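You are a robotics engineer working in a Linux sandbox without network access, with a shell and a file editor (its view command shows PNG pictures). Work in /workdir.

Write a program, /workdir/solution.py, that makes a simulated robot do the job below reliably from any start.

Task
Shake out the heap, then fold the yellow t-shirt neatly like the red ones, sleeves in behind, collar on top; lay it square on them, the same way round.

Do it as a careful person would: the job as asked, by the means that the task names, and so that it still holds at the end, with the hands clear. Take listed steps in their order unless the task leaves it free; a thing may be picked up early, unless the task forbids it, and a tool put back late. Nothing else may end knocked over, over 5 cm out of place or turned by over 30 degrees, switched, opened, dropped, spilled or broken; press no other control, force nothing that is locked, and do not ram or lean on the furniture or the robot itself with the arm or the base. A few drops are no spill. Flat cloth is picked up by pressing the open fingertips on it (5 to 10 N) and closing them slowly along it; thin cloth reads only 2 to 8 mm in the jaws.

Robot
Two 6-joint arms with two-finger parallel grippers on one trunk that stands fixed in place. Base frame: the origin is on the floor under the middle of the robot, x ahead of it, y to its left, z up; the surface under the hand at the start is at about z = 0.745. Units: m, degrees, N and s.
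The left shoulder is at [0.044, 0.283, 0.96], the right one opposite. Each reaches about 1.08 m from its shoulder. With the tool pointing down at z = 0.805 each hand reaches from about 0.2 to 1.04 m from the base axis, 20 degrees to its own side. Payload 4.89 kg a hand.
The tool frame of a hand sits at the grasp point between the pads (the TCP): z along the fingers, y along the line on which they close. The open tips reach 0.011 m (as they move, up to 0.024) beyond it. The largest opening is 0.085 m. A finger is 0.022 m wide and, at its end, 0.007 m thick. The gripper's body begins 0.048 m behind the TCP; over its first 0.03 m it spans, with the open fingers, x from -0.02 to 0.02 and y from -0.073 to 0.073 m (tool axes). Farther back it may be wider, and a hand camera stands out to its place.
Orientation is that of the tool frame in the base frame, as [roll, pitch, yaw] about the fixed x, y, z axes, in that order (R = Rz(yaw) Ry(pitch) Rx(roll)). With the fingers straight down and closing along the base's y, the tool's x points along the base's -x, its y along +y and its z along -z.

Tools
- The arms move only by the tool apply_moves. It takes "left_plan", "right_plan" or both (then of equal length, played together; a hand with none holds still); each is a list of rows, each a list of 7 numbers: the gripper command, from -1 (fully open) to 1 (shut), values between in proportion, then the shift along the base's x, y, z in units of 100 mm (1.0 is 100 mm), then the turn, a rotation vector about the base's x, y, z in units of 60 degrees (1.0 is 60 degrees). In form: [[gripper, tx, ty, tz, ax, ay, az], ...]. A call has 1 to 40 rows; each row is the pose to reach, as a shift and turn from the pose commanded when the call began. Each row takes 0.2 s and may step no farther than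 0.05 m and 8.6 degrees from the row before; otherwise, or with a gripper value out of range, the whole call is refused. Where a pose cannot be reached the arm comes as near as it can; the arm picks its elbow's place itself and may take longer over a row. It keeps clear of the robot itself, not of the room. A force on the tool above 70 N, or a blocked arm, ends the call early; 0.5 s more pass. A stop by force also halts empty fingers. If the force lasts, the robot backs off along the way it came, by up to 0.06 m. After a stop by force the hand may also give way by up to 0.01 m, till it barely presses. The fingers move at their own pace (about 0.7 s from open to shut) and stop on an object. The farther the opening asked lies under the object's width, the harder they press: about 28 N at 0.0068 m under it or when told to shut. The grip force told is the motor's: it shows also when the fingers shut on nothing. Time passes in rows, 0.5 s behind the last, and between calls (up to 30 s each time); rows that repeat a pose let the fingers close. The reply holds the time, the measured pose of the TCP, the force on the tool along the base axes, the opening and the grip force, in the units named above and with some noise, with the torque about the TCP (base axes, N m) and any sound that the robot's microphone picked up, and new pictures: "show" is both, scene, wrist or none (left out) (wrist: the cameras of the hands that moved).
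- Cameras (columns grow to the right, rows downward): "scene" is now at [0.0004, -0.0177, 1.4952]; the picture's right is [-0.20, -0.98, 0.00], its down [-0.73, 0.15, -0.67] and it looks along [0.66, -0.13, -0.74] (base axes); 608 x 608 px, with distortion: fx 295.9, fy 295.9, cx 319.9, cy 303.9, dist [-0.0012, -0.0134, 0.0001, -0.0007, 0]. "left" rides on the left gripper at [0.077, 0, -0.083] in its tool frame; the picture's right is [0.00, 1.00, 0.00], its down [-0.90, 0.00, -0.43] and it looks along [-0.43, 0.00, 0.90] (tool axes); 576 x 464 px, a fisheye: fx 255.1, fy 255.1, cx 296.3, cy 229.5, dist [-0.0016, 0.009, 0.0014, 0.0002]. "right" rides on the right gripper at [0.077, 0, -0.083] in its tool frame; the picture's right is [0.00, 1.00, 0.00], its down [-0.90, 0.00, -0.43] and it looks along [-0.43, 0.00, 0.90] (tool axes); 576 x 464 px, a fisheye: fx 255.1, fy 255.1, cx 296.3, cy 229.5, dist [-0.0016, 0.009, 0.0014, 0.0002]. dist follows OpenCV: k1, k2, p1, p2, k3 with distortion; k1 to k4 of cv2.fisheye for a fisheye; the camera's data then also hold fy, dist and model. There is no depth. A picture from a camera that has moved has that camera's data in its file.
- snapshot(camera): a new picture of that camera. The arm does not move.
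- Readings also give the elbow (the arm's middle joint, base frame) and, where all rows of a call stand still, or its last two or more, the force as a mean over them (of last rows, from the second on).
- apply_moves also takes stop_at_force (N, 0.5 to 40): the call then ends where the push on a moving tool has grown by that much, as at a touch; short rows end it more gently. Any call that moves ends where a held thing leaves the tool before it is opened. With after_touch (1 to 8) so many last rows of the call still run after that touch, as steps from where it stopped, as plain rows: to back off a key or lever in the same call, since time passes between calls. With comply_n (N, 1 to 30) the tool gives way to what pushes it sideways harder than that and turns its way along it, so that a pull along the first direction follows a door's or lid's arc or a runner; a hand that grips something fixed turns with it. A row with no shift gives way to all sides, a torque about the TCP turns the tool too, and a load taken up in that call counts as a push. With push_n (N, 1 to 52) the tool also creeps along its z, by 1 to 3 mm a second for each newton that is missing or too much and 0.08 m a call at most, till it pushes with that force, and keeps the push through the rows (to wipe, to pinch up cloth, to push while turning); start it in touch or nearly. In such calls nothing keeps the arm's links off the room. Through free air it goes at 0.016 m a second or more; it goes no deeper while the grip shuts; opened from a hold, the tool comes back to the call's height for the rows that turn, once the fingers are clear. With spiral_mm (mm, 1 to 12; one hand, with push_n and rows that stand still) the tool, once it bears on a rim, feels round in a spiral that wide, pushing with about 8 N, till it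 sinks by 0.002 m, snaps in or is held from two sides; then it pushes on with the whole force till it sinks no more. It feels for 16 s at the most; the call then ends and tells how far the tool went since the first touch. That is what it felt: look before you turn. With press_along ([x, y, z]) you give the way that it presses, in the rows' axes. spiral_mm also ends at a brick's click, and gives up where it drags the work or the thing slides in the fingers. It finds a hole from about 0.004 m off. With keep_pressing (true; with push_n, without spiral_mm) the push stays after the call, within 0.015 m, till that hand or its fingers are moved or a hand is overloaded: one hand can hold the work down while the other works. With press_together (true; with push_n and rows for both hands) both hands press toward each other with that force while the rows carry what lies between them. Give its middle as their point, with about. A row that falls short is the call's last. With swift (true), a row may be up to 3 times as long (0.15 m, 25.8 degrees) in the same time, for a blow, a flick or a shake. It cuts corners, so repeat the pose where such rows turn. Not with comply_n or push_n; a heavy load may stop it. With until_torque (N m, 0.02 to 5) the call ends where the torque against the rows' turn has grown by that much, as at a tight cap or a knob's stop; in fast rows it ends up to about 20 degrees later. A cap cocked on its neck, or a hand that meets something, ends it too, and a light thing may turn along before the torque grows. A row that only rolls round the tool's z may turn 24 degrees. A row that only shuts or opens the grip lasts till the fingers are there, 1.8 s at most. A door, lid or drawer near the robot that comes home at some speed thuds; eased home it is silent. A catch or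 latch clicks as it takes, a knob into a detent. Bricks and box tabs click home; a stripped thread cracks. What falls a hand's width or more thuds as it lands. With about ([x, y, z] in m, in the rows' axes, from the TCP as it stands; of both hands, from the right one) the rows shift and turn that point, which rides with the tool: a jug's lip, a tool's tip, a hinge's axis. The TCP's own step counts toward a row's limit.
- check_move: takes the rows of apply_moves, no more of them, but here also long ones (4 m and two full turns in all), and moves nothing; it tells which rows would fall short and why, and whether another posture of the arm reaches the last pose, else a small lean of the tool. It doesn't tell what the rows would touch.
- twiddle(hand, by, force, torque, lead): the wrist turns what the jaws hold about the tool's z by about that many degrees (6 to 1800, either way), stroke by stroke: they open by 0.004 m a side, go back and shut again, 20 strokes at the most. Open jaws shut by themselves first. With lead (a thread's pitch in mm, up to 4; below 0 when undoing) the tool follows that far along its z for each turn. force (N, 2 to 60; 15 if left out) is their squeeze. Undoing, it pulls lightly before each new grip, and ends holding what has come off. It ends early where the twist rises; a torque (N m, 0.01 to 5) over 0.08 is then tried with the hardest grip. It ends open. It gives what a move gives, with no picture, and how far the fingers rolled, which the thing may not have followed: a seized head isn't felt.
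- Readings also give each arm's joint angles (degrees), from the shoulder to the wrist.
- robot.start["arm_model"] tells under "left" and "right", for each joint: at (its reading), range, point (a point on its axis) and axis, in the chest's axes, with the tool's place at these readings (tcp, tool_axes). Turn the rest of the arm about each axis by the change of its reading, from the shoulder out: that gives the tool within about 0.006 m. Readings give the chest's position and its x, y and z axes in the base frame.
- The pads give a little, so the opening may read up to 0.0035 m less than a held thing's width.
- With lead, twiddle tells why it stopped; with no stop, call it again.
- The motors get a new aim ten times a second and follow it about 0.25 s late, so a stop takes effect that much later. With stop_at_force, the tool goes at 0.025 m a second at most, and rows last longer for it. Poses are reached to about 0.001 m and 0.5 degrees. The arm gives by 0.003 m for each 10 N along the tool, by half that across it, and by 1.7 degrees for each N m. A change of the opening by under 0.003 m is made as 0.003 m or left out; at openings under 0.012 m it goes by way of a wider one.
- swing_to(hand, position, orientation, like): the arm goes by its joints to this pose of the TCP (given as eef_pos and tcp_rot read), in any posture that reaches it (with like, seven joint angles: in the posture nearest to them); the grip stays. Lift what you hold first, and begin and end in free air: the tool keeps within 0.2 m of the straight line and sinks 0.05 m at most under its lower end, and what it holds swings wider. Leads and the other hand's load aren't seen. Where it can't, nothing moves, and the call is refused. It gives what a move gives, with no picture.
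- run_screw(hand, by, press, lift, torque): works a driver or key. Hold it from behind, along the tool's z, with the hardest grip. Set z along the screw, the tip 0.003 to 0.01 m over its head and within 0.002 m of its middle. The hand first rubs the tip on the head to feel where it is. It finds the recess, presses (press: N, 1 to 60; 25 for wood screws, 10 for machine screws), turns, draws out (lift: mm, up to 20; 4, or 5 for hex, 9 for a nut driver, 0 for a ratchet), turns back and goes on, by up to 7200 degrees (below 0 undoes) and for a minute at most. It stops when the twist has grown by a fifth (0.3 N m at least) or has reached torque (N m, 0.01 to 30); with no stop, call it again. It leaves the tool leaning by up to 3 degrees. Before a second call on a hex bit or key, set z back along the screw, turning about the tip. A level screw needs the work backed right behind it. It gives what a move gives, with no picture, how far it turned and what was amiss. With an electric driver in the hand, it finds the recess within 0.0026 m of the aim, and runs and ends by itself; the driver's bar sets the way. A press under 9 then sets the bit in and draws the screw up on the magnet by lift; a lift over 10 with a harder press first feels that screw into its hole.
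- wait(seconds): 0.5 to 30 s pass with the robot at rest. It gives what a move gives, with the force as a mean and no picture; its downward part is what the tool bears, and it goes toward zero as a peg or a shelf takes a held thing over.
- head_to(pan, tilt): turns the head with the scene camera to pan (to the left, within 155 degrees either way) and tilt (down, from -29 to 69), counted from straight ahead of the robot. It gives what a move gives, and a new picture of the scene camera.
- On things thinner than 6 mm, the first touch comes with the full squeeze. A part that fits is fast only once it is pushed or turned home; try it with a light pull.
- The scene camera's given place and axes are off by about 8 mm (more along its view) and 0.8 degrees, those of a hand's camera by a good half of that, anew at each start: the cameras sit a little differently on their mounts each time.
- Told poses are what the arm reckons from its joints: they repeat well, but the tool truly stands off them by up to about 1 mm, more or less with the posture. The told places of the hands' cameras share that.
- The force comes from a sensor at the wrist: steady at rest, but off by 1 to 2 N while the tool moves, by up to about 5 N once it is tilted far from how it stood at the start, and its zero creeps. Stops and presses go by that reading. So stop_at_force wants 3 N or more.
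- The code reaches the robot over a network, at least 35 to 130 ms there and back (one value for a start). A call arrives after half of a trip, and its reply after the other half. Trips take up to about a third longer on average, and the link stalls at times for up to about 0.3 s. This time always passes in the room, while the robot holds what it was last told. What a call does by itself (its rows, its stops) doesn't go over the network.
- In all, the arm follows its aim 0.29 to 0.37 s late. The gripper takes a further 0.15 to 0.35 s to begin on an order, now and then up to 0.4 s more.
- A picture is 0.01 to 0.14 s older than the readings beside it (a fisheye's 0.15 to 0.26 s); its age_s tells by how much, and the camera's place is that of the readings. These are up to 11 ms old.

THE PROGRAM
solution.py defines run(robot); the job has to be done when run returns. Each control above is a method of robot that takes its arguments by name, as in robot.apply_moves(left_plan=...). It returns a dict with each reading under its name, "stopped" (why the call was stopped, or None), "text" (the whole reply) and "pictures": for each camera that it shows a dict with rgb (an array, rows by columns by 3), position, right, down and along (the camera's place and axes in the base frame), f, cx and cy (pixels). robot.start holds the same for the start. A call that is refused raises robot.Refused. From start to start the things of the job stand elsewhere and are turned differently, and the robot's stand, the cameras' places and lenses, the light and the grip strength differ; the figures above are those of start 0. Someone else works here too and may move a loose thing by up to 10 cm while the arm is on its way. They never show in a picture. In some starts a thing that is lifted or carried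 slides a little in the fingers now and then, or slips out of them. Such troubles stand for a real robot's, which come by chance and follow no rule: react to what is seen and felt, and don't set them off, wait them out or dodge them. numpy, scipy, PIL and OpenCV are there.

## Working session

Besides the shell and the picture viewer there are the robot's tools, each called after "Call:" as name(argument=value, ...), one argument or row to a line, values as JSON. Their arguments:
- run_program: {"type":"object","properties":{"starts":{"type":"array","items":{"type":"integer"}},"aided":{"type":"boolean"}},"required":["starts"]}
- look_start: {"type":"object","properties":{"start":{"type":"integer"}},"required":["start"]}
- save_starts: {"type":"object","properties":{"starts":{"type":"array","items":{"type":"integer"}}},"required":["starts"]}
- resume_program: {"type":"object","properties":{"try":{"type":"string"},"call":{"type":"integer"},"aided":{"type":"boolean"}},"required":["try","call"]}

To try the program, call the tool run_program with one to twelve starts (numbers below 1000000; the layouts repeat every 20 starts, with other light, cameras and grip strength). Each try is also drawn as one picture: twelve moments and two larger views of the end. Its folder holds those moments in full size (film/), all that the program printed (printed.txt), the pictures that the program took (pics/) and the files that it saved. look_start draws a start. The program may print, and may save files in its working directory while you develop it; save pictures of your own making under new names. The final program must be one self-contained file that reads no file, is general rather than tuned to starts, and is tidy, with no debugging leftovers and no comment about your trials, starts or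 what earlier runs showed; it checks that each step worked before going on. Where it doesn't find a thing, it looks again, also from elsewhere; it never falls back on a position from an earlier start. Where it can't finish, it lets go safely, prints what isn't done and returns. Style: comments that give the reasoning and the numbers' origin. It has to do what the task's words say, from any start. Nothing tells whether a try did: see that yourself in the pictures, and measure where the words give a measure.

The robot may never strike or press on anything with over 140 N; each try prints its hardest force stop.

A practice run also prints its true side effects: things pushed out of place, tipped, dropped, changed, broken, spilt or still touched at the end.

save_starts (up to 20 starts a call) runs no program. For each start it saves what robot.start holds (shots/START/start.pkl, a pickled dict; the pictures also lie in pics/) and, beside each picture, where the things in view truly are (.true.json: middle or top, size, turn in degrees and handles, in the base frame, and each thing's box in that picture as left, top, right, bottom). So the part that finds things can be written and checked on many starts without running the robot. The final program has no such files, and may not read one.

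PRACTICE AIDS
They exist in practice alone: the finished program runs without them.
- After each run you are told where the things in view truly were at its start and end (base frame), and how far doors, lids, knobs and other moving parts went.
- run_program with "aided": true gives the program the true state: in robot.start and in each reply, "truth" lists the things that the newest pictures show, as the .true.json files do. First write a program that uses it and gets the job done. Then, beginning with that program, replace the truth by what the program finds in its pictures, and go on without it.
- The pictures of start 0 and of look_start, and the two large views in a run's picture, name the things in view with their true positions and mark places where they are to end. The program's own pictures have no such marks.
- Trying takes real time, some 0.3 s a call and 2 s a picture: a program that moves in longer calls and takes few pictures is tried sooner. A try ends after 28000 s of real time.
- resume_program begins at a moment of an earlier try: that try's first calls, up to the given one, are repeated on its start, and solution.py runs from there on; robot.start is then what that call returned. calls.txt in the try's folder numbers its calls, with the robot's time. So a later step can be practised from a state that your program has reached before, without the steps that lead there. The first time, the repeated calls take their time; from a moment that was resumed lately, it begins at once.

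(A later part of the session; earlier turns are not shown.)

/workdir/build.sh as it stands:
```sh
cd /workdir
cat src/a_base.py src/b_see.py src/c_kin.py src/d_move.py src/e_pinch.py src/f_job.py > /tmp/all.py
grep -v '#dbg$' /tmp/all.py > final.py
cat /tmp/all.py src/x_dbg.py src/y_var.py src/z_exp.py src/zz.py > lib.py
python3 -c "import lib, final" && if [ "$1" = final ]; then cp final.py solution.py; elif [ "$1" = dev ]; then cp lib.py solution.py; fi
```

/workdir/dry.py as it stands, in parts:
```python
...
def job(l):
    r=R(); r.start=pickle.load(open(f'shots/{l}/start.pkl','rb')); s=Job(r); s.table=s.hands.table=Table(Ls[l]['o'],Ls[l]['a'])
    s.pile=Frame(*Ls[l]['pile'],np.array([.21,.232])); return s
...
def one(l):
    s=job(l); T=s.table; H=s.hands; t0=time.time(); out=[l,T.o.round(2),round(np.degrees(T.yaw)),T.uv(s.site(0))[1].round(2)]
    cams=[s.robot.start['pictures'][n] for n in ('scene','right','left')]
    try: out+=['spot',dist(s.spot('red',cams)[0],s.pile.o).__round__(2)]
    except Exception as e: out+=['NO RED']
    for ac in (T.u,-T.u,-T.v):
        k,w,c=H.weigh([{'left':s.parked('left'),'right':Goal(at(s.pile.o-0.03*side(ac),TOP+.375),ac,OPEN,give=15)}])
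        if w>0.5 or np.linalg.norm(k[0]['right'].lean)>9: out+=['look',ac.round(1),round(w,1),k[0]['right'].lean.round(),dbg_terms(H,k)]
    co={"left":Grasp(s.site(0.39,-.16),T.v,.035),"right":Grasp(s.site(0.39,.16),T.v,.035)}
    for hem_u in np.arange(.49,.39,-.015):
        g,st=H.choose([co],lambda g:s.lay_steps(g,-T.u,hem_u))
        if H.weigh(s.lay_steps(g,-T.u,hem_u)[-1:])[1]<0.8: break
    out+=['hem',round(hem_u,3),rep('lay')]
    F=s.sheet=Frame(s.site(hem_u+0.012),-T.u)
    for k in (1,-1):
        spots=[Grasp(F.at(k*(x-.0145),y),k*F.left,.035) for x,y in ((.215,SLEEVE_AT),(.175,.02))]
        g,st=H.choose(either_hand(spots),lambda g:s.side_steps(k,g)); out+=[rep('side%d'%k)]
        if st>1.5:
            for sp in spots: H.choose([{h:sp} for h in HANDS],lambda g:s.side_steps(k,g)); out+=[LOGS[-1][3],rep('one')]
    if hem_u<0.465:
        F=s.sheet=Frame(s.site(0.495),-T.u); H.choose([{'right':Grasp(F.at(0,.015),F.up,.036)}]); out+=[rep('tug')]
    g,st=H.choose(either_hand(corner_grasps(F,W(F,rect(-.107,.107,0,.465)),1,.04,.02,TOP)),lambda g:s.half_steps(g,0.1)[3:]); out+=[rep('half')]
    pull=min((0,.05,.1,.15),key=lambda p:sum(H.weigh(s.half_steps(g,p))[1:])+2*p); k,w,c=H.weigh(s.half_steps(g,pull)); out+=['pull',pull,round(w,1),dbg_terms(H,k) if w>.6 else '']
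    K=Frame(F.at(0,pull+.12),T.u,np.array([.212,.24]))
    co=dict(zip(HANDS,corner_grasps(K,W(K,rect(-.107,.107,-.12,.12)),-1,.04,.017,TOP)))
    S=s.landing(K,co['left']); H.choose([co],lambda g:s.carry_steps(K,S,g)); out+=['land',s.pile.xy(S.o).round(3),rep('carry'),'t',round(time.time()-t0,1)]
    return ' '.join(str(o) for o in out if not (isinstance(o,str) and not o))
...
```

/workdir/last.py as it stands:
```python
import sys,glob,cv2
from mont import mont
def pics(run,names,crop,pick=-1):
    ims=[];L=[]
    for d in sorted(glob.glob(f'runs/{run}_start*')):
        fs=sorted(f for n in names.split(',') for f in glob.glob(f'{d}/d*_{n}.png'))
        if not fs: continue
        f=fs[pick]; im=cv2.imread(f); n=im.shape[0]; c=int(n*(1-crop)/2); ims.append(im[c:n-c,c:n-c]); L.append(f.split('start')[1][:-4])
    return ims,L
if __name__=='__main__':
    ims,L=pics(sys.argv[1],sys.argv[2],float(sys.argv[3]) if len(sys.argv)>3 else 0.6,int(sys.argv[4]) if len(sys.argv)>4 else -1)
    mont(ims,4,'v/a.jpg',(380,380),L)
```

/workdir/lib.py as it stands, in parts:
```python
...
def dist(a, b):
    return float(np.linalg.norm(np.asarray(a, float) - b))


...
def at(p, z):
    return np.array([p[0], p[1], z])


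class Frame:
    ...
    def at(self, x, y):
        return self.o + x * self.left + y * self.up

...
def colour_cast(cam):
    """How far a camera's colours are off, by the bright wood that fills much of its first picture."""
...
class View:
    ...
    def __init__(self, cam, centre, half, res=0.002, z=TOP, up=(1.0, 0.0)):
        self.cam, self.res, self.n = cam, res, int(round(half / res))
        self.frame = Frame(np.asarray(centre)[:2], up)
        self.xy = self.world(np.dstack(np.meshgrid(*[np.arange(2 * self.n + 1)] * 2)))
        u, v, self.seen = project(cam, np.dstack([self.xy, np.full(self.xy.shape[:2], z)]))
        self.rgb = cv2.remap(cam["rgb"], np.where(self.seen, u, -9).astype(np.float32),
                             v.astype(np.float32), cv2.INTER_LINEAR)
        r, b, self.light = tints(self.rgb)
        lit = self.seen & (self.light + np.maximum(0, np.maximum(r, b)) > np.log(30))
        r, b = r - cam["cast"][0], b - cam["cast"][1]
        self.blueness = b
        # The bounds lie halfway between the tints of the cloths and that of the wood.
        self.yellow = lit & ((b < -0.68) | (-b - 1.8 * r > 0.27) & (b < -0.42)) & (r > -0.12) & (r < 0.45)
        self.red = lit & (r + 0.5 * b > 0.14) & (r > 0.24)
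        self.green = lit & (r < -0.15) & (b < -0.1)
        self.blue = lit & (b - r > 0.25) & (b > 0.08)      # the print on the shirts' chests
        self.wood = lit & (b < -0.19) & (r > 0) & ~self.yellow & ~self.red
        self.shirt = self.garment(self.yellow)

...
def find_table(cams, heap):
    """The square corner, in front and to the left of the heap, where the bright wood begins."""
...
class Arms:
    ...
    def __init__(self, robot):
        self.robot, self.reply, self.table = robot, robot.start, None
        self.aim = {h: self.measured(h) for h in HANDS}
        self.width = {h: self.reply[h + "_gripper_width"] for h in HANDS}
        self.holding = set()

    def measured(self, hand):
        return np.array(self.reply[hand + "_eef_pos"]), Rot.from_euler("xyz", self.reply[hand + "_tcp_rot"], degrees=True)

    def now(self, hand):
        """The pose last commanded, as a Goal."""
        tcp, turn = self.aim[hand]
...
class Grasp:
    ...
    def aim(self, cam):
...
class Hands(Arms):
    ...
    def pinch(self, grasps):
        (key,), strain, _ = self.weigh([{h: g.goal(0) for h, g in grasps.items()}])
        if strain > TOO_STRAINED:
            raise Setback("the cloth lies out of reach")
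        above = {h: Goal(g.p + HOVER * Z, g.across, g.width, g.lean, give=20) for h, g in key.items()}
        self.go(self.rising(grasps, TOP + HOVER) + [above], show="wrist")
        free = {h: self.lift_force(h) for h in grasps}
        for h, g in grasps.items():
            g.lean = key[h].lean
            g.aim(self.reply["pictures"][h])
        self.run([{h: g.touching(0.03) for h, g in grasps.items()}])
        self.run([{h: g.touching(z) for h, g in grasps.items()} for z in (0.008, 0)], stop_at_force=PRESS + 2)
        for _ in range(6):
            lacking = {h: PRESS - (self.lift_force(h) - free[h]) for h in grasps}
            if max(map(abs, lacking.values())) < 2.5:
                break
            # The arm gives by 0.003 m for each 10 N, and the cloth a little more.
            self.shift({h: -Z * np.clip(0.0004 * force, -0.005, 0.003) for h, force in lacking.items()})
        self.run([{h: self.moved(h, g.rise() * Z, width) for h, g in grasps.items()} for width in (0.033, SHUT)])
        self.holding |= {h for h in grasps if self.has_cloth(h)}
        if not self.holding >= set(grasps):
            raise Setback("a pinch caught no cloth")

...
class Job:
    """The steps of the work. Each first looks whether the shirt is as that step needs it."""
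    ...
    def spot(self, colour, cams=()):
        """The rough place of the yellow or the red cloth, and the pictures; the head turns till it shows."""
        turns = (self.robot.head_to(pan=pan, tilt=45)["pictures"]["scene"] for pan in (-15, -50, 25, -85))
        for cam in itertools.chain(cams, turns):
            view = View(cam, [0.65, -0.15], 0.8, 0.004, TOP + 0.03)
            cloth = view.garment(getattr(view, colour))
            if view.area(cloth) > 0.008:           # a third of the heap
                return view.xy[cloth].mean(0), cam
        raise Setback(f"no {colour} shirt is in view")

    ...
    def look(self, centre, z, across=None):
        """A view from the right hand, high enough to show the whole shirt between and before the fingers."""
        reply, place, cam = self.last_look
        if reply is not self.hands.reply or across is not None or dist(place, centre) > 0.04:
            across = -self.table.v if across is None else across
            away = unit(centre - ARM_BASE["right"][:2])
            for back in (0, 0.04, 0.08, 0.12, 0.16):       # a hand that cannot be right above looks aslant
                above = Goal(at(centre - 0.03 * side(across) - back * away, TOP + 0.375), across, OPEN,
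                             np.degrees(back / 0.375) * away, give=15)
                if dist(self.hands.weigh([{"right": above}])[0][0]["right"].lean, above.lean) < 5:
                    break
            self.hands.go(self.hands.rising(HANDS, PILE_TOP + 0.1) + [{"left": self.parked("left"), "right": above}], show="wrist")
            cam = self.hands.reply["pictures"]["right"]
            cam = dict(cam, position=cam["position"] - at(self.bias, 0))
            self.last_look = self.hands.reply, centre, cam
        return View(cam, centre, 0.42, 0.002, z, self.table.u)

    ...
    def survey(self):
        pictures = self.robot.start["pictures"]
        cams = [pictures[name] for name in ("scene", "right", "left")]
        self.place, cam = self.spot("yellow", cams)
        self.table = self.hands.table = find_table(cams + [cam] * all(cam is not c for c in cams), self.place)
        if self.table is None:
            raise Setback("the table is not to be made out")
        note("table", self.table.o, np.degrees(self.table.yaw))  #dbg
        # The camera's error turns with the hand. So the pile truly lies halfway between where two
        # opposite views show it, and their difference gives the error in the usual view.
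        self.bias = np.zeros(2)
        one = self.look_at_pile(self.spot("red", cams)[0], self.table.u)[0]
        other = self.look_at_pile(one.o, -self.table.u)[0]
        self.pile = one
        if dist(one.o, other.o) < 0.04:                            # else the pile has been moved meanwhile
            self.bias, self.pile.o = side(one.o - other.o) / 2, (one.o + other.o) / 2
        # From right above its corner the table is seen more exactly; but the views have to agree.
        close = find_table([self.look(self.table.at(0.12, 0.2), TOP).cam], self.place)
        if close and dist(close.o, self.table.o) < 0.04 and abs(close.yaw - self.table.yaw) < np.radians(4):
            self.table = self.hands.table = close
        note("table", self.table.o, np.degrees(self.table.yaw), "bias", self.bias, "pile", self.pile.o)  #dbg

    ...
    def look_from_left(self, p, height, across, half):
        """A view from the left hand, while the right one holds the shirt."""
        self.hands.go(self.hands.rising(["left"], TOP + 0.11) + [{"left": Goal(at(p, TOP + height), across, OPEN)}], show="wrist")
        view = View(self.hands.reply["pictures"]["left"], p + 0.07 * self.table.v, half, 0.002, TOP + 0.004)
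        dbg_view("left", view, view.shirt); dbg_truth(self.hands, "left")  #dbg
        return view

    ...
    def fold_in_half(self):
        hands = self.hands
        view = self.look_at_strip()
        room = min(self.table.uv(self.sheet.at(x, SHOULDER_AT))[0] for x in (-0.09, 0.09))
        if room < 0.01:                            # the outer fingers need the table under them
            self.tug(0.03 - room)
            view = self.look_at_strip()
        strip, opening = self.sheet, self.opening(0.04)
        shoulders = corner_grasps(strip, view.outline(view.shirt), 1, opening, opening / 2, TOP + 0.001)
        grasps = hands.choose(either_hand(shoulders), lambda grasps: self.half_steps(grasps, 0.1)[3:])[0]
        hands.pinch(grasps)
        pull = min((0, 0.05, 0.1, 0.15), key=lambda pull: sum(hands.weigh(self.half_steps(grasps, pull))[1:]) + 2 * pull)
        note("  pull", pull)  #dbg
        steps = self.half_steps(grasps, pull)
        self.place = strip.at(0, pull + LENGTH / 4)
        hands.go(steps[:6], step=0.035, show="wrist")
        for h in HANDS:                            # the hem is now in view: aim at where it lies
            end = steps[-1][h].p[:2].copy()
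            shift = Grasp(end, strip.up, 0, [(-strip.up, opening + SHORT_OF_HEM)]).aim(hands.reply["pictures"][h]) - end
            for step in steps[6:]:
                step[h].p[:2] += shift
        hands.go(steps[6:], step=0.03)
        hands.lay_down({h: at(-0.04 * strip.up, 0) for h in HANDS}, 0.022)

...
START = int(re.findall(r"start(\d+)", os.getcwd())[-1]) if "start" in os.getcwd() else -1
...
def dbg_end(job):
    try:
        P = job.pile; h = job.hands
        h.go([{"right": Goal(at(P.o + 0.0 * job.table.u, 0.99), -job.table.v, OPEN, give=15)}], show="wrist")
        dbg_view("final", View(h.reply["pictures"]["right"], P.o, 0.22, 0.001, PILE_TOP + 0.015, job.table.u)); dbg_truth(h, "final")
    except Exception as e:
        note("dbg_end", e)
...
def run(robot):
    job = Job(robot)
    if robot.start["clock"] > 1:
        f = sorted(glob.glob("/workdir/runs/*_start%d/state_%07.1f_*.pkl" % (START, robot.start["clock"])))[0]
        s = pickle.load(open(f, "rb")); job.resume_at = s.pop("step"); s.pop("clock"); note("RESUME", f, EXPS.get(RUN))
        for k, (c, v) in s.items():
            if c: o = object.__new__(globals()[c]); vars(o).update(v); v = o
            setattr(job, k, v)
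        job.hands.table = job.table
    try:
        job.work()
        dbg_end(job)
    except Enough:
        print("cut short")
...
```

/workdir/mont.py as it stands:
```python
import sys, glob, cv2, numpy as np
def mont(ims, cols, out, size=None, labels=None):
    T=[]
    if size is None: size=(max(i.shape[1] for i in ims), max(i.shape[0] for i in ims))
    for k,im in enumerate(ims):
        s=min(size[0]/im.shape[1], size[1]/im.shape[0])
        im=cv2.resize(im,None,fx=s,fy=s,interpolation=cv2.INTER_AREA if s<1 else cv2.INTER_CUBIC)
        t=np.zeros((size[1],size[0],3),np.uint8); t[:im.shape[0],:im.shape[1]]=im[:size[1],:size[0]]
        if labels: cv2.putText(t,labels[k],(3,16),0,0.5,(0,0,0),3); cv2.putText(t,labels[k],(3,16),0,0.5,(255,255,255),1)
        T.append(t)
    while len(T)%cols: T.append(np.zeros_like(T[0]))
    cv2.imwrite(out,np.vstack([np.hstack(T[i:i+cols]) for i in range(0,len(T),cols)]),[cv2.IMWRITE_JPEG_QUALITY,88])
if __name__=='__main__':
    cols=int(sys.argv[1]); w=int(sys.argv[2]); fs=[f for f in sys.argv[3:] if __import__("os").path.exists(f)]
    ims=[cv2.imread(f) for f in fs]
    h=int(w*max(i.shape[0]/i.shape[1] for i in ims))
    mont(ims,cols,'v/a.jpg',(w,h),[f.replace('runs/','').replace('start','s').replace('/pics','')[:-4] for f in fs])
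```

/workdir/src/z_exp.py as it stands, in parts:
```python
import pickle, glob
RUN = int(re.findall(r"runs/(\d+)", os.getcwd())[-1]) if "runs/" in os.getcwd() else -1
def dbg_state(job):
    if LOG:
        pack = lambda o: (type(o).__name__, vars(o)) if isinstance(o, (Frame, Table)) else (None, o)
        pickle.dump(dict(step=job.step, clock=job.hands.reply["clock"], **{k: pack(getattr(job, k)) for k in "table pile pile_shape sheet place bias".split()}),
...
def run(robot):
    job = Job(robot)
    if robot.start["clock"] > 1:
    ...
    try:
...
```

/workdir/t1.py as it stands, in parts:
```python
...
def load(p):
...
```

```bash
cd /workdir && python3 - <<'E'
def sub(p,a,b,n=1):
    s=open(p).read(); assert s.count(a)>=1,(p,a); open(p,'w').write(s.replace(a,b))
sub('src/b_see.py','(r + 0.5 * b > 0.14) & (r > 0.24)','(r + 0.5 * b > 0.2) & (r > 0.3)')
sub('src/d_move.py','''        self.holding = set()

''','''        self.holding = set()
        self.cast = {name: colour_cast(cam) for name, cam in self.reply["pictures"].items()}

    def picture(self, name, reply=None):
        return dict((reply or self.reply)["pictures"][name], cast=self.cast[name])

''')
sub('src/e_pinch.py','g.aim(self.reply["pictures"][h])','g.aim(self.picture(h))')
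sub('src/f_job.py','self.robot.head_to(pan=pan, tilt=45)["pictures"]["scene"] for','self.hands.picture("scene", self.robot.head_to(pan=pan, tilt=45)) for')
sub('src/f_job.py','''            cam = self.hands.reply["pictures"]["right"]
            cam = dict(cam, position=cam["position"] - at(self.bias, 0))
''','''            cam = self.hands.picture("right")
            cam["position"] = cam["position"] - at(self.bias, 0)
''')
sub('src/f_job.py','''        pictures = self.robot.start["pictures"]
        cams = [pictures[name] for name in ("scene", "right", "left")]''','''        cams = [self.hands.picture(name, self.robot.start) for name in ("scene", "right", "left")]''')
sub('src/f_job.py','self.hands.reply["pictures"]["left"]','self.hands.picture("left")')
sub('src/f_job.py','hands.reply["pictures"][h]','hands.picture(h)')
sub('src/x_dbg.py','h.reply["pictures"]["right"]','h.picture("right")')
sub('src/z_exp.py','''    job = Job(robot)
    if robot.start["clock"] > 1:
''','''    job = Job(robot)
    if robot.start["clock"] > 1:
        d = sorted(glob.glob("/workdir/runs/*_start%d/pics/000_scene.png" % START))[0][:-9]
        job.hands.cast = {n: colour_cast(dict(rgb=cv2.imread(d + n + ".png")[..., ::-1])) for n in ("scene", "left", "right")}
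''')
sub('dry.py',"cams=[s.robot.start['pictures'][n] for","cams=[H.picture(n) for")
E
grep -n '"pictures"' src/*; sh build.sh; cat > tt.py <<'E'
from lib import *
import lib,pickle,glob
Ls=pickle.load(open('layouts.pkl','rb'))
class R: pass
def one(s):
    r=R(); r.start=pickle.load(open(f'shots/{s}/start.pkl','rb')); j=Job(r); L=Ls[18 if s%20==16 else s%20]
    cams=[j.hands.picture(n) for n in ('scene','right','left')]
    try: y=j.spot('yellow',cams)[0]; T=find_table(cams,y)
    except Exception as e: return s,'YELLOW',e
    try: red=round(dist(j.spot('red',cams)[0],L['pile'][0]),2)
    except Exception as e: red='nored'
    return s,round(dist(y,L['heap']),2),red,round(dist(T.o,L['o']),3),round(np.degrees(T.yaw-L['a']),1)
from multiprocessing import Pool
R_=Pool(2).map(one,sorted(int(d[6:]) for d in glob.glob('shots/*')))
print([r for r in R_ if len(r)<4 or r[1]>.05 or r[2]=='nored' or r[2]>.05 or r[3]>.025 or abs(r[4])>2])
E
time python3 tt.py
```

```text
src/d_move.py:15:        self.cast = {name: colour_cast(cam) for name, cam in self.reply["pictures"].items()}
src/d_move.py:18:        return dict((reply or self.reply)["pictures"][name], cast=self.cast[name])
src/x_dbg.py:53:    cv2.imwrite("d%02d_%s.png" % (NPIC[0], name), job.robot.snapshot(camera=camera)["pictures"][camera]["rgb"][..., ::-1])
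[(109, 0.03, 0.06, 0.004, np.float64(1.0)), (116, 0.04, 0.06, 0.006, np.float64(-0.5)), (153, 0.04, 0.02, 0.028, np.float64(0.0)), (156, 0.05, 0.06, 0.008, np.float64(0.5)), (158, 0.04, 0.11, 0.002, np.float64(0.0))]
real	1m9.182s
user	2m2.691s
sys	0m1.484s
```

```bash
cd /workdir && for r in 017 025; do for d in runs/${r}_start*; do echo "$d"; grep -E "^(flat|strip|packet)" $d/log.txt | cut -c1-170 | awk '!s[$1]++'; done; done
```

```text
runs/017_start21
flat [0.952, 0.019] [-0.998, -0.058] [0.36, 0.484] 0.179
strip [0.96, 0.025] [-0.998, -0.067] [0.214, 0.492] [0.206, 0.217, 0.219, 0.219, 0.217, 0.213, 0.212, 0.212] 0.111
packet [0.832, 0.014] 16.199 [0.218, 0.221] out 0.01 fill 0.871 print [-0.041, -0.062]
runs/017_start22
flat [0.897, -0.125] [-0.997, -0.079] [0.352, 0.49] 0.173
strip [0.9, -0.128] [-0.997, -0.08] [0.205, 0.49] [0.204, 0.208, 0.211, 0.21, 0.207, 0.203, 0.204, 0.202] 0.107
packet [0.773, -0.137] 31.356 [0.206, 0.236] out 0.003 fill 0.988 print [0.012, -0.058]
runs/017_start23
flat [0.901, -0.138] [-0.999, -0.048] [0.354, 0.494] 0.176
strip [0.905, -0.147] [-0.998, -0.069] [0.203, 0.497] [0.206, 0.209, 0.211, 0.207, 0.203, 0.201, 0.199, 0.196] 0.108
packet [0.777, -0.153] -20.794 [0.207, 0.236] out 0.009 fill 0.979 print [0.016, -0.051]
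runs/017_start26
flat [0.899, -0.045] [-1.0, 0.006] [0.354, 0.494] 0.177
strip [0.906, -0.054] [-0.999, 0.039] [0.206, 0.494] [0.204, 0.21, 0.212, 0.21, 0.206, 0.202, 0.203, 0.202] 0.106
packet [0.768, -0.049] -13.583 [0.207, 0.236] out 0.003 fill 0.997 print [0.01, -0.06]
runs/017_start27
flat [0.855, 0.02] [-1.0, -0.012] [0.354, 0.495] 0.177
strip [0.861, 0.02] [-1.0, 0.009] [0.205, 0.497] [0.2, 0.204, 0.21, 0.208, 0.208, 0.206, 0.204, 0.206] 0.107
packet [0.726, 0.022] -27.64 [0.206, 0.234] out 0.006 fill 0.992 print [0.005, -0.054]
runs/017_start28
flat [0.696, -0.045] [-0.998, -0.058] [0.346, 0.484] 0.166
strip [0.704, -0.049] [-1.0, -0.029] [0.203, 0.486] [0.207, 0.211, 0.214, 0.21, 0.203, 0.199, 0.194, 0.195] 0.108
packet [0.571, -0.05] -10.687 [0.213, 0.233] out 0.002 fill 0.986 print [0.005, -0.061]
runs/017_start29
runs/017_start30
flat [0.73, 0.185] [-1.0, 0.019] [0.349, 0.484] 0.17
strip [0.74, 0.179] [-0.999, 0.033] [0.202, 0.485] [0.2, 0.204, 0.205, 0.204, 0.203, 0.2, 0.203, 0.204] 0.104
packet [0.616, 0.184] 13.855 [0.207, 0.224] out 0.009 fill 0.967 print [0.006, -0.041]
runs/017_start31
flat [0.894, -0.052] [-0.999, -0.047] [0.354, 0.492] 0.174
strip [0.901, -0.05] [-0.999, -0.051] [0.208, 0.489] [0.193, 0.21, 0.221, 0.22, 0.213, 0.204, 0.2, 0.193] 0.112
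packet [0.771, -0.059] -5.658 [0.22, 0.229] out 0.002 fill 0.966 print [0.003, -0.044]
runs/017_start35
flat [0.946, -0.134] [-0.998, -0.068] [0.35, 0.489] 0.174
strip [0.952, -0.131] [-0.997, -0.08] [0.21, 0.49] [0.21, 0.209, 0.216, 0.218, 0.213, 0.208, 0.207, 0.205] 0.11
packet [0.829, -0.141] 17.666 [0.217, 0.233] out 0.005 fill 0.991 print [0.013, -0.058]
runs/017_start36
flat [0.899, 0.086] [-0.752, -0.659] [0.354, 0.498] 0.176
strip [0.914, 0.065] [-0.736, -0.677] [0.205, 0.49] [0.199, 0.22, 0.221, 0.22, 0.208, 0.196, 0.184, 0.174] 0.112
runs/017_start37
flat [0.896, -0.184] [-0.994, -0.107] [0.352, 0.492] 0.174
strip [0.897, -0.19] [-0.991, -0.131] [0.201, 0.492] [0.2, 0.206, 0.203, 0.205, 0.203, 0.202, 0.202, 0.197] 0.106
packet [0.787, -0.209] 12.281 [0.202, 0.233] out 0.008 fill 0.987 print [0.023, -0.053]
runs/025_start21
flat [0.951, 0.01] [-1.0, -0.025] [0.36, 0.505] 0.182
strip [0.958, 0.021] [-0.998, -0.058] [0.205, 0.508] [0.191, 0.202, 0.207, 0.213, 0.21, 0.205, 0.201, 0.199] 0.107
packet [0.811, 0.009] 18.065 [0.212, 0.244] out 0.009 fill 0.952 print [0.008, -0.049]
runs/025_start22
flat [0.897, -0.132] [-0.998, -0.056] [0.351, 0.49] 0.172
strip [0.903, -0.13] [-0.999, -0.049] [0.207, 0.489] [0.21, 0.213, 0.212, 0.212, 0.21, 0.204, 0.203, 0.202] 0.107
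packet [0.773, -0.137] 30.392 [0.208, 0.233] out 0.013 fill 1.006 print [0.001, -0.052]
runs/025_start23
flat [0.901, -0.136] [-0.999, -0.049] [0.357, 0.496] 0.179
strip [0.903, -0.143] [-0.999, -0.037] [0.208, 0.499] [0.209, 0.211, 0.214, 0.212, 0.21, 0.207, 0.203, 0.201] 0.108
packet [0.776, -0.149] -22.126 [0.213, 0.238] out 0.01 fill 0.984 print [0.011, -0.051]
runs/025_start24
flat [0.738, -0.095] [-0.999, -0.049] [0.348, 0.489] 0.17
strip [0.745, -0.092] [-0.999, -0.051] [0.203, 0.483] [0.192, 0.204, 0.207, 0.208, 0.207, 0.2, 0.202, 0.201] 0.105
packet [0.625, -0.086] 27.561 [0.221, 0.223] out 0.008 fill 0.961 print [0.003, -0.042]
runs/025_start29
flat [0.855, -0.392] [-0.998, -0.056] [0.344, 0.426] 0.159
runs/025_start35
flat [0.945, -0.136] [-0.998, -0.055] [0.35, 0.49] 0.173
strip [0.947, -0.129] [-0.998, -0.068] [0.206, 0.49] [0.207, 0.212, 0.215, 0.211, 0.209, 0.203, 0.2, 0.199] 0.108
packet [0.821, -0.137] 15.637 [0.214, 0.232] out 0.004 fill 0.985 print [0.006, -0.048]
runs/025_start36
flat [0.912, 0.092] [-0.748, -0.663] [0.355, 0.498] 0.178
strip [0.911, 0.094] [-0.709, -0.706] [0.202, 0.496] [0.196, 0.214, 0.214, 0.21, 0.206, 0.194, 0.188, 0.182] 0.108
packet [0.847, 0.027] -20.832 [0.22, 0.228] out 0.015 fill 0.958 print [0.001, -0.043]
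runs/025_start37
flat [0.896, -0.19] [-0.997, -0.079] [0.352, 0.492] 0.175
strip [0.9, -0.195] [-0.999, -0.051] [0.205, 0.491] [0.196, 0.2, 0.211, 0.213, 0.209, 0.205, 0.205, 0.203] 0.107
packet [0.773, -0.188] 7.596 [0.238, 0.229] out 0.009 fill 0.947 print [0.007, -0.052]
runs/025_start38
flat [0.906, 0.081] [-0.751, -0.661] [0.353, 0.496] 0.177
strip [0.922, 0.061] [-0.739, -0.673] [0.207, 0.492] [0.182, 0.206, 0.223, 0.223, 0.216, 0.204, 0.194, 0.19] 0.113
packet [0.842, -0.011] 10.645 [0.228, 0.23] out 0.008 fill 0.956 print [0.013, -0.043]
runs/025_start42
flat [0.896, -0.122] [-0.997, -0.073] [0.352, 0.492] 0.174
strip [0.905, -0.129] [-0.999, -0.035] [0.207, 0.493] [0.184, 0.201, 0.211, 0.214, 0.212, 0.208, 0.206, 0.202] 0.108
packet [0.775, -0.138] 28.997 [0.21, 0.233] out 0.003 fill 0.967 print [0.007, -0.047]
runs/025_start49
runs/025_start55
```

```bash
cd /workdir && python3 - <<'E'
from last import *
a,la=pics('025','carry',0.42,0); b,lb=pics('017','carry',0.42,0)
mont(a+b,6,'v/a.jpg',(300,300),['25:'+l for l in la]+['17:'+l for l in lb])
E
```

```text
(no output)
```

View /workdir/v/a.jpg

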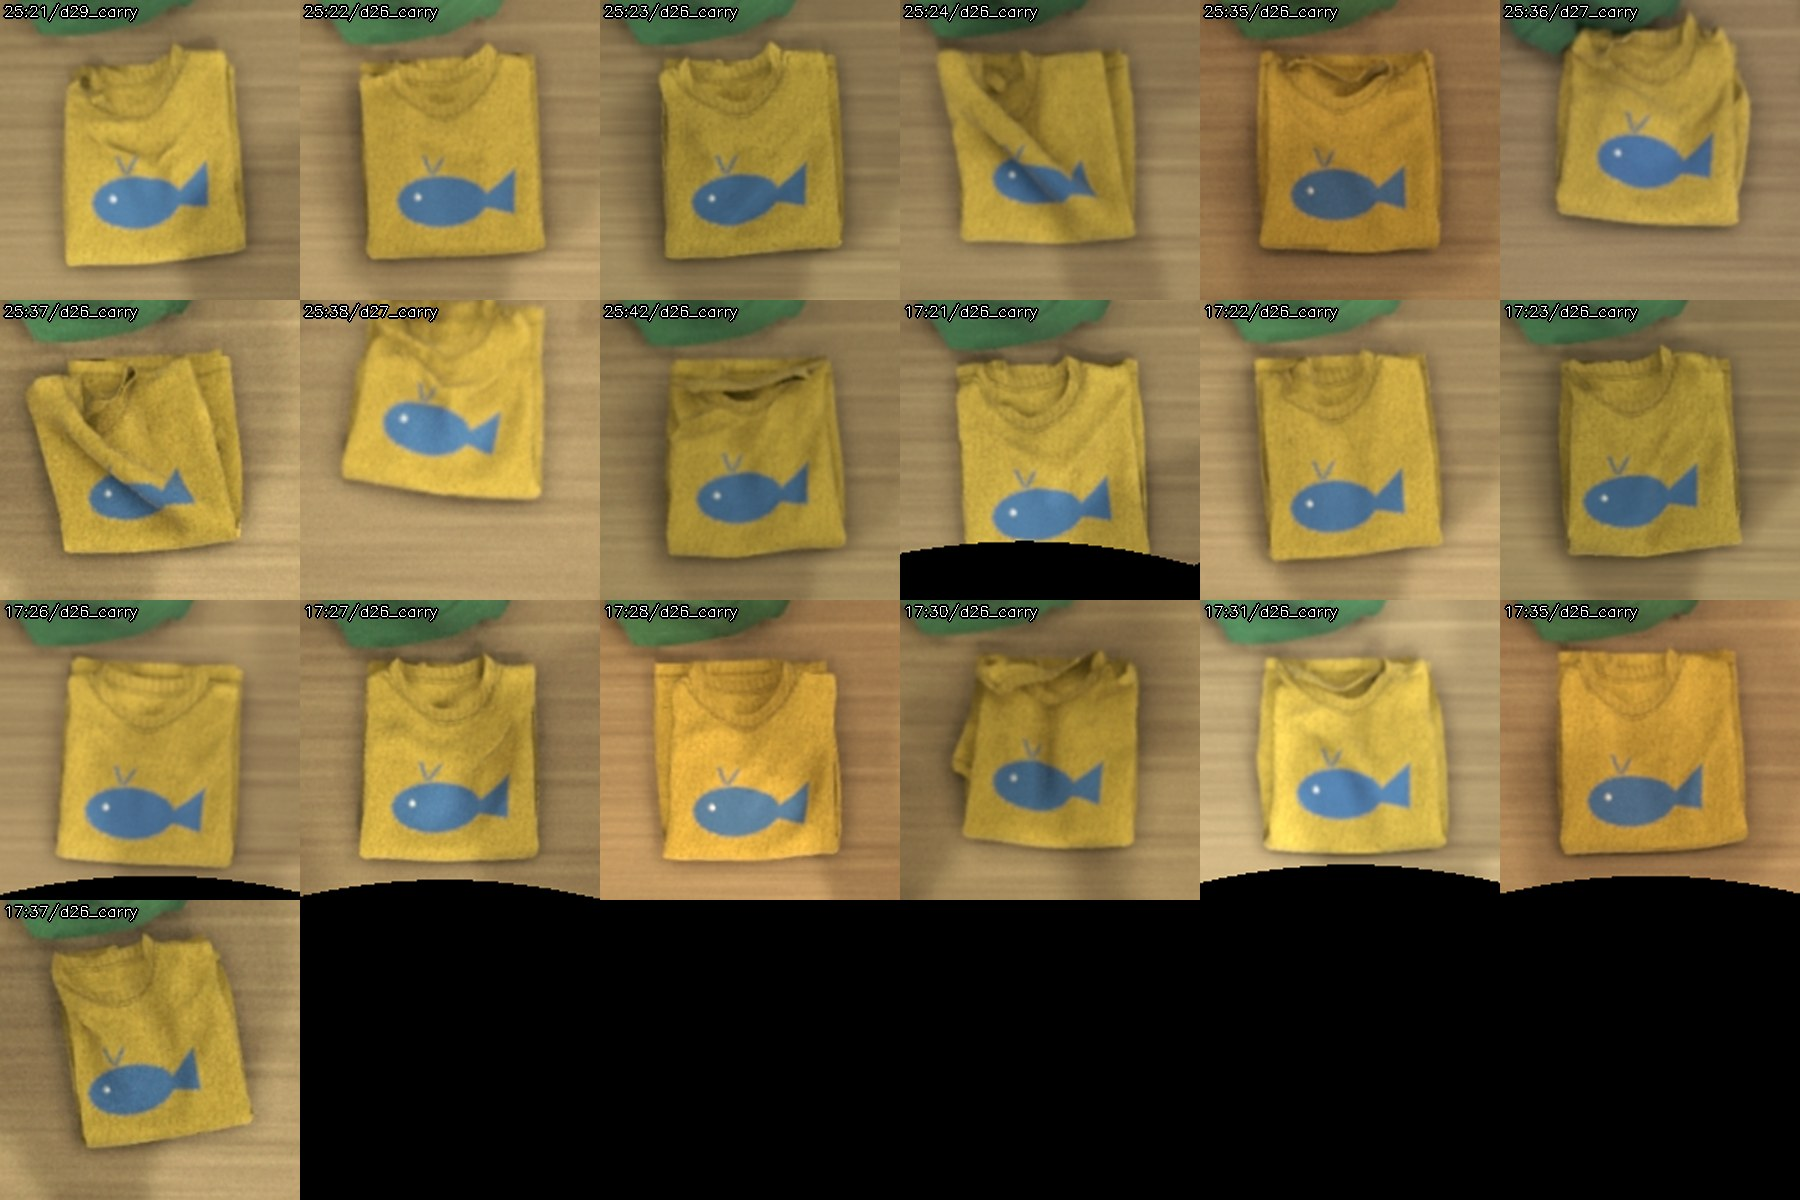

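```bash
cd /workdir && for s in 24 37 22; do echo == $s; sed -n '/STEP fold_in_half/,/^packet/p' runs/025_start$s/log.txt | cut -c1-230 | grep -v TRUTH; done; ls runs/025_start24/pics | tail -40 | tr '\n' ' '
```

```text
== 24
STEP fold_in_half 159.1
strip [0.745, -0.092] [-0.999, -0.051] [0.203, 0.483] [0.192, 0.204, 0.207, 0.208, 0.207, 0.2, 0.202, 0.201] 0.105
  choice 0.127 0.016 ['left', 'right'] {} skew 0.0
   mv58 t=164.4 r=1283 16 ('l', [0.2891, -0.0293, 0.8429], [1, -10], [0.2, 0.1, 0.4], 0.0404) ('r', [0.3013, -0.1941, 0.8443], [1, -10], [1.2, 0.2, 0.5], 0.0396)   RED [0.479, -0.57]
  aim [-0.002, -0.0]
  aim [-0.001, 0.007]
   mv59 t=165.5 r=1285 1 ('l', [0.2873, -0.0292, 0.7994], [1, -10], [0.1, 0.2, -0.1], 0.0404) ('r', [0.3001, -0.187, 0.8018], [1, -10], [0.4, 1.0, 0.2], 0.0396)   RED [0.479, -0.57]
   mv60 t=167.5 r=1293 2 ('l', [0.2874, -0.0295, 0.7717], [1, -10], [-0.7, -0.1, 5.2], 0.0404) ('r', [0.2996, -0.1865, 0.7725], [1, -10], [-0.2, -0.1, 4.2], 0.04)   RED [0.479, -0.57]
   mv61 t=174.2 r=1360 2 ('l', [0.2885, -0.0297, 0.7731], [1, -10], [1.9, 0.3, 7.8], 0.0048) ('r', [0.3006, -0.1861, 0.774], [1, -10], [0.8, -0.5, 6.0], 0.004)   RED [0.479, -0.57]
  pull 0
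   mv62 t=178.5 r=1398 14 ('l', [0.6283, -0.0157, 0.8762], [0, 0], [-0.4, -0.6, -0.2], 0.0024) ('r', [0.6367, -0.1737, 0.8768], [0, 0], [0.9, 0.4, 0.3], 0.0036)   RED [0.479, -0.57]
  aim [-0.003, -0.0]
  aim [-0.006, -0.0]
   mv63 t=180.5 r=1415 5 ('l', [0.6765, -0.0128, 0.7877], [8, 0], [-0.3, -0.5, 1.6], 0.0024) ('r', [0.6848, -0.1714, 0.7895], [0, 0], [0.3, 0.4, 1.9], 0.0036)   RED [0.479, -0.57]
   mv64 t=181.9 r=1429 1 ('l', [0.6763, -0.0129, 0.788], [8, 0], [-0.3, -0.4, 1.3], 0.0224) ('r', [0.6848, -0.1714, 0.7891], [0, 0], [0.5, 0.3, 1.5], 0.0216)   RED [0.479, -0.57]
   mv65 t=183.4 r=1443 2 ('l', [0.7125, -0.0112, 0.7864], [16, 0], [-1.0, 0.0, 0.6], 0.0224) ('r', [0.7248, -0.1689, 0.7891], [0, 0], [-0.1, 0.9, 0.8], 0.0216)  
STEP carry 183.4
   mv66 t=188.7 r=1466 20 ('l', [0.396, 0.2427, 1.0921], [0, 0], [0.0, -0.6, -0.1], 0.0853) ('r', [0.6524, -0.098, 1.1443], [0, 0], [1.2, 0.9, 0.8], 0.0853)  
packet [0.625, -0.086] 27.561 [0.221, 0.223] out 0.008 fill 0.961 print [0.003, -0.042]
== 37
STEP fold_in_half 152.4
strip [0.9, -0.195] [-0.999, -0.051] [0.205, 0.491] [0.196, 0.2, 0.211, 0.213, 0.209, 0.205, 0.205, 0.203] 0.107
  choice 0.094 0.0 ['left', 'right'] {} skew 0.0
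   mv57 t=157.7 r=1196 12 ('l', [0.4386, -0.1361, 0.8444], [0, 0], [0.6, 0.2, 0.7], 0.0397) ('r', [0.4488, -0.3011, 0.8442], [0, 0], [-0.2, -0.2, -0.3], 0.0405)   RED [0.639, -0.628]
  aim [0.006, -0.002]
  aim [0.005, 0.003]
   mv58 t=158.8 r=1197 2 ('l', [0.4443, -0.1374, 0.8], [0, 0], [0.5, -0.4, 0.9], 0.0397) ('r', [0.4535, -0.298, 0.7995], [0, 0], [-0.4, 0.3, -0.1], 0.0405)   RED [0.639, -0.628]
   mv59 t=160.7 r=1210 2 ('l', [0.445, -0.1378, 0.7718], [0, 0], [-0.5, 0.5, 5.5], 0.04) ('r', [0.4534, -0.2982, 0.7707], [0, 0], [-1.1, -0.9, 4.1], 0.0405)   RED [0.639, -0.628]
   mv60 t=167.0 r=1275 2 ('l', [0.4452, -0.1385, 0.7733], [0, 0], [1.5, -1.5, 6.6], 0.0051) ('r', [0.4541, -0.2981, 0.7725], [0, 0], [0.3, 1.7, 8.1], 0.0065)   RED [0.639, -0.628]
  pull 0
   mv61 t=171.5 r=1318 14 ('l', [0.7811, -0.118, 0.8768], [6, -6], [-0.4, -1.2, 0.3], 0.0024) ('r', [0.7916, -0.2808, 0.876], [0, 0], [-0.1, 0.1, -0.2], 0.0043)   RED [0.639, -0.628]
  aim [-0.011, -0.001]
  aim [-0.005, -0.0]
   mv62 t=173.1 r=1333 4 ('l', [0.8227, -0.1137, 0.7883], [11, -11], [-0.7, -0.9, 0.5], 0.0024) ('r', [0.8414, -0.2782, 0.7891], [0, 0], [-0.6, -0.5, 1.4], 0.0049)   RED [0.639, -0.628]
   mv63 t=174.4 r=1348 1 ('l', [0.8227, -0.1137, 0.7882], [11, -11], [-0.5, -1.0, 0.3], 0.0219) ('r', [0.8411, -0.2782, 0.788], [0, 0], [0.2, -0.4, 0.1], 0.0216)   RED [0.639, -0.628]
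   mv64 t=175.7 r=1360 2 ('l', [0.8585, -0.1112, 0.7865], [22, -12], [-1.5, -0.8, -0.1], 0.0224) ('r', [0.8809, -0.2765, 0.7883], [0, 0], [-0.7, -0.3, -0.3], 0.0216)   RED [0.639, -0.628]
STEP carry 175.7
   mv65 t=180.5 r=1389 20 ('l', [0.5494, 0.1411, 1.094], [0, 0], [0.0, -0.7, 0.3], 0.0853) ('r', [0.7664, -0.2138, 1.1428], [6, 2], [-0.6, -0.5, -0.6], 0.0848)  
packet [0.773, -0.188] 7.596 [0.238, 0.229] out 0.009 fill 0.947 print [0.007, -0.052]
== 22
STEP fold_in_half 162.6
strip [0.903, -0.13] [-0.999, -0.049] [0.207, 0.489] [0.21, 0.213, 0.212, 0.212, 0.21, 0.204, 0.203, 0.202] 0.107
  choice 0.094 0.0 ['left', 'right'] {} skew 0.0
   mv58 t=166.9 r=1330 12 ('l', [0.4444, -0.0696, 0.8443], [0, 0], [0.4, 0.3, 0.0], 0.0405) ('r', [0.4513, -0.2336, 0.8449], [0, 0], [0.0, 0.0, 0.5], 0.0405)   RED [0.665, -0.529]
  aim [0.001, -0.001]
  aim [-0.001, -0.007]
   mv59 t=168.0 r=1331 2 ('l', [0.4455, -0.0698, 0.7994], [0, 0], [0.4, 1.0, -0.9], 0.0405) ('r', [0.4504, -0.241, 0.8], [0, 0], [-0.3, 0.2, 0.5], 0.0405)   RED [0.665, -0.529]
   mv60 t=169.8 r=1340 2 ('l', [0.4457, -0.0701, 0.7715], [0, 0], [-0.8, 1.3, 2.8], 0.0405) ('r', [0.451, -0.2407, 0.7716], [0, 0], [-0.9, 0.3, 4.7], 0.0405)   RED [0.665, -0.529]
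   mv61 t=170.7 r=1345 1 ('l', [0.446, -0.0703, 0.771], [0, 0], [-0.6, 2.3, 5.6], 0.0407) ('r', [0.4514, -0.2406, 0.7714], [0, 0], [-0.8, 0.2, 5.3], 0.0405)   RED [0.665, -0.529]
   mv62 t=177.3 r=1410 2 ('l', [0.447, -0.0709, 0.773], [0, 0], [1.4, 0.8, 8.9], 0.0048) ('r', [0.4521, -0.2411, 0.7732], [0, 0], [1.6, -0.1, 10.2], 0.0055)   RED [0.665, -0.529]
  pull 0
   mv63 t=181.4 r=1457 14 ('l', [0.7861, -0.0534, 0.8786], [0, 0], [0.1, 0.6, -0.3], 0.0035) ('r', [0.7941, -0.224, 0.879], [0, 0], [-0.5, 0.5, 0.1], 0.0053)   RED [0.665, -0.529]
  aim [-0.014, -0.001]
  aim [-0.005, -0.0]
   mv64 t=183.2 r=1477 5 ('l', [0.8252, -0.0515, 0.7899], [8, 0], [-0.6, 0.8, 0.3], 0.0035) ('r', [0.844, -0.2212, 0.7892], [0, 0], [-0.6, 0.3, 1.7], 0.0053)   RED [0.665, -0.529]
   mv65 t=184.5 r=1489 1 ('l', [0.8252, -0.0515, 0.7885], [8, 0], [-0.8, 1.2, -1.3], 0.0216) ('r', [0.8439, -0.2213, 0.7884], [0, 0], [-0.6, 0.1, 0.5], 0.0224)   RED [0.665, -0.529]
   mv66 t=185.6 r=1498 2 ('l', [0.8612, -0.0495, 0.7886], [16, 0], [0.2, 1.4, -1.0], 0.0216) ('r', [0.8836, -0.2197, 0.7891], [0, 0], [-0.7, -0.2, 0.0], 0.0224)   RED [0.665, -0.529]
STEP carry 185.6
   mv67 t=190.5 r=1512 20 ('l', [0.5459, 0.1946, 1.0941], [0, 0], [0.5, 0.9, -0.7], 0.0851) ('r', [0.771, -0.1514, 1.1442], [6, 2], [-0.2, 0.2, -0.5], 0.0851)  
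packet [0.773, -0.137] 30.392 [0.208, 0.233] out 0.013 fill 1.006 print [0.001, -0.052]
065_left.json 065_left.png 065_right.json 065_right.png 067_left.json 067_left.png 067_right.json 067_right.png 078_left.json 078_left.png 078_right.json 078_right.png 079_left.json 079_left.png 079_right.json 079_right.png 085_left.json 085_left.png 085_right.json 085_right.png 090_left.json 090_left.png 090_right.json 090_right.png 091_left.json 091_left.png 091_right.json 091_right.png 092_left.json 092_left.png 092_right.json 092_right.png 100_scene.json 100_scene.png 104_left.json 104_left.png 104_right.json 104_right.png 106_right.json 106_right.png 
```

```bash
cd /workdir && ls runs/025_start37/pics | tr '\n' ' '; ls runs/025_start37/*.png | tail -12 | tr '\n' ' '; ls runs/025_start24/d*.png | tail -16| tr '\n' ' '; python3 mont.py 4 470 runs/025_start24/pics/079_left.png runs/025_start24/pics/079_right.png runs/025_start24/pics/085_left.png runs/025_start24/pics/085_right.png runs/025_start24/d21*.png runs/025_start24/d22*.png runs/025_start24/d23*.png runs/025_start24/d26*.png
```

```text
000_left.json 000_left.png 000_right.json 000_right.png 000_scene.json 000_scene.png 001_left.json 001_left.png 001_right.json 001_right.png 002_left.json 002_left.png 002_right.json 002_right.png 004_left.json 004_left.png 004_right.json 004_right.png 005_left.json 005_left.png 005_right.json 005_right.png 007_right.json 007_right.png 019_left.json 019_left.png 021_left.json 021_left.png 035_left.json 035_left.png 037_left.json 037_left.png 037_right.json 037_right.png 039_left.json 039_left.png 039_right.json 039_right.png 052_left.json 052_left.png 052_right.json 052_right.png 054_left.json 054_left.png 054_right.json 054_right.png 065_left.json 065_left.png 065_right.json 065_right.png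 066_left.json 066_left.png 066_right.json 066_right.png 076_left.json 076_left.png 076_right.json 076_right.png 078_left.json 078_left.png 078_right.json 078_right.png 083_left.json 083_left.png 083_right.json 083_right.png 088_left.json 088_left.png 088_right.json 088_right.png 092_left.json 092_left.png 092_right.json 092_right.png 093_right.json 093_right.png 105_left.json 105_left.png 106_left.json 106_left.png 119_left.json 119_left.png 120_left.json 120_left.png 133_left.json 133_left.png 133_right.json 133_right.png 134_left.json 134_left.png 134_right.json 134_right.png 135_right.json 135_right.png 144_left.json 144_left.png 145_left.json 145_left.png 158_left.json 158_left.png 159_left.json 159_left.png runs/025_start37/d28_aim.png runs/025_start37/d29_left.png runs/025_start37/d30_aim.png runs/025_start37/d31_left.png runs/025_start37/d32_aim.png runs/025_start37/d33_shake_out.png runs/025_start37/d34_aim.png runs/025_start37/d35_left.png runs/025_start37/d36_aim.png runs/025_start37/d37_left.png runs/025_start37/d38_aim.png runs/025_start37/film.png runs/025_start24/d17_fold_left_side.png runs/025_start24/d18_aim.png runs/025_start24/d19_aim.png runs/025_start24/d20_fold_left_side.png runs/025_start24/d21_fold_in_half.png runs/025_start24/d22_aim.png runs/025_start24/d23_aim.png runs/025_start24/d24_aim.png runs/025_start24/d25_aim.png runs/025_start24/d26_carry.png runs/025_start24/d27_pile.png runs/025_start24/d28_aim.png runs/025_start24/d29_aim.png runs/025_start24/d30_hang.png runs/025_start24/d31_stack.png runs/025_start24/d32_final.png 
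```

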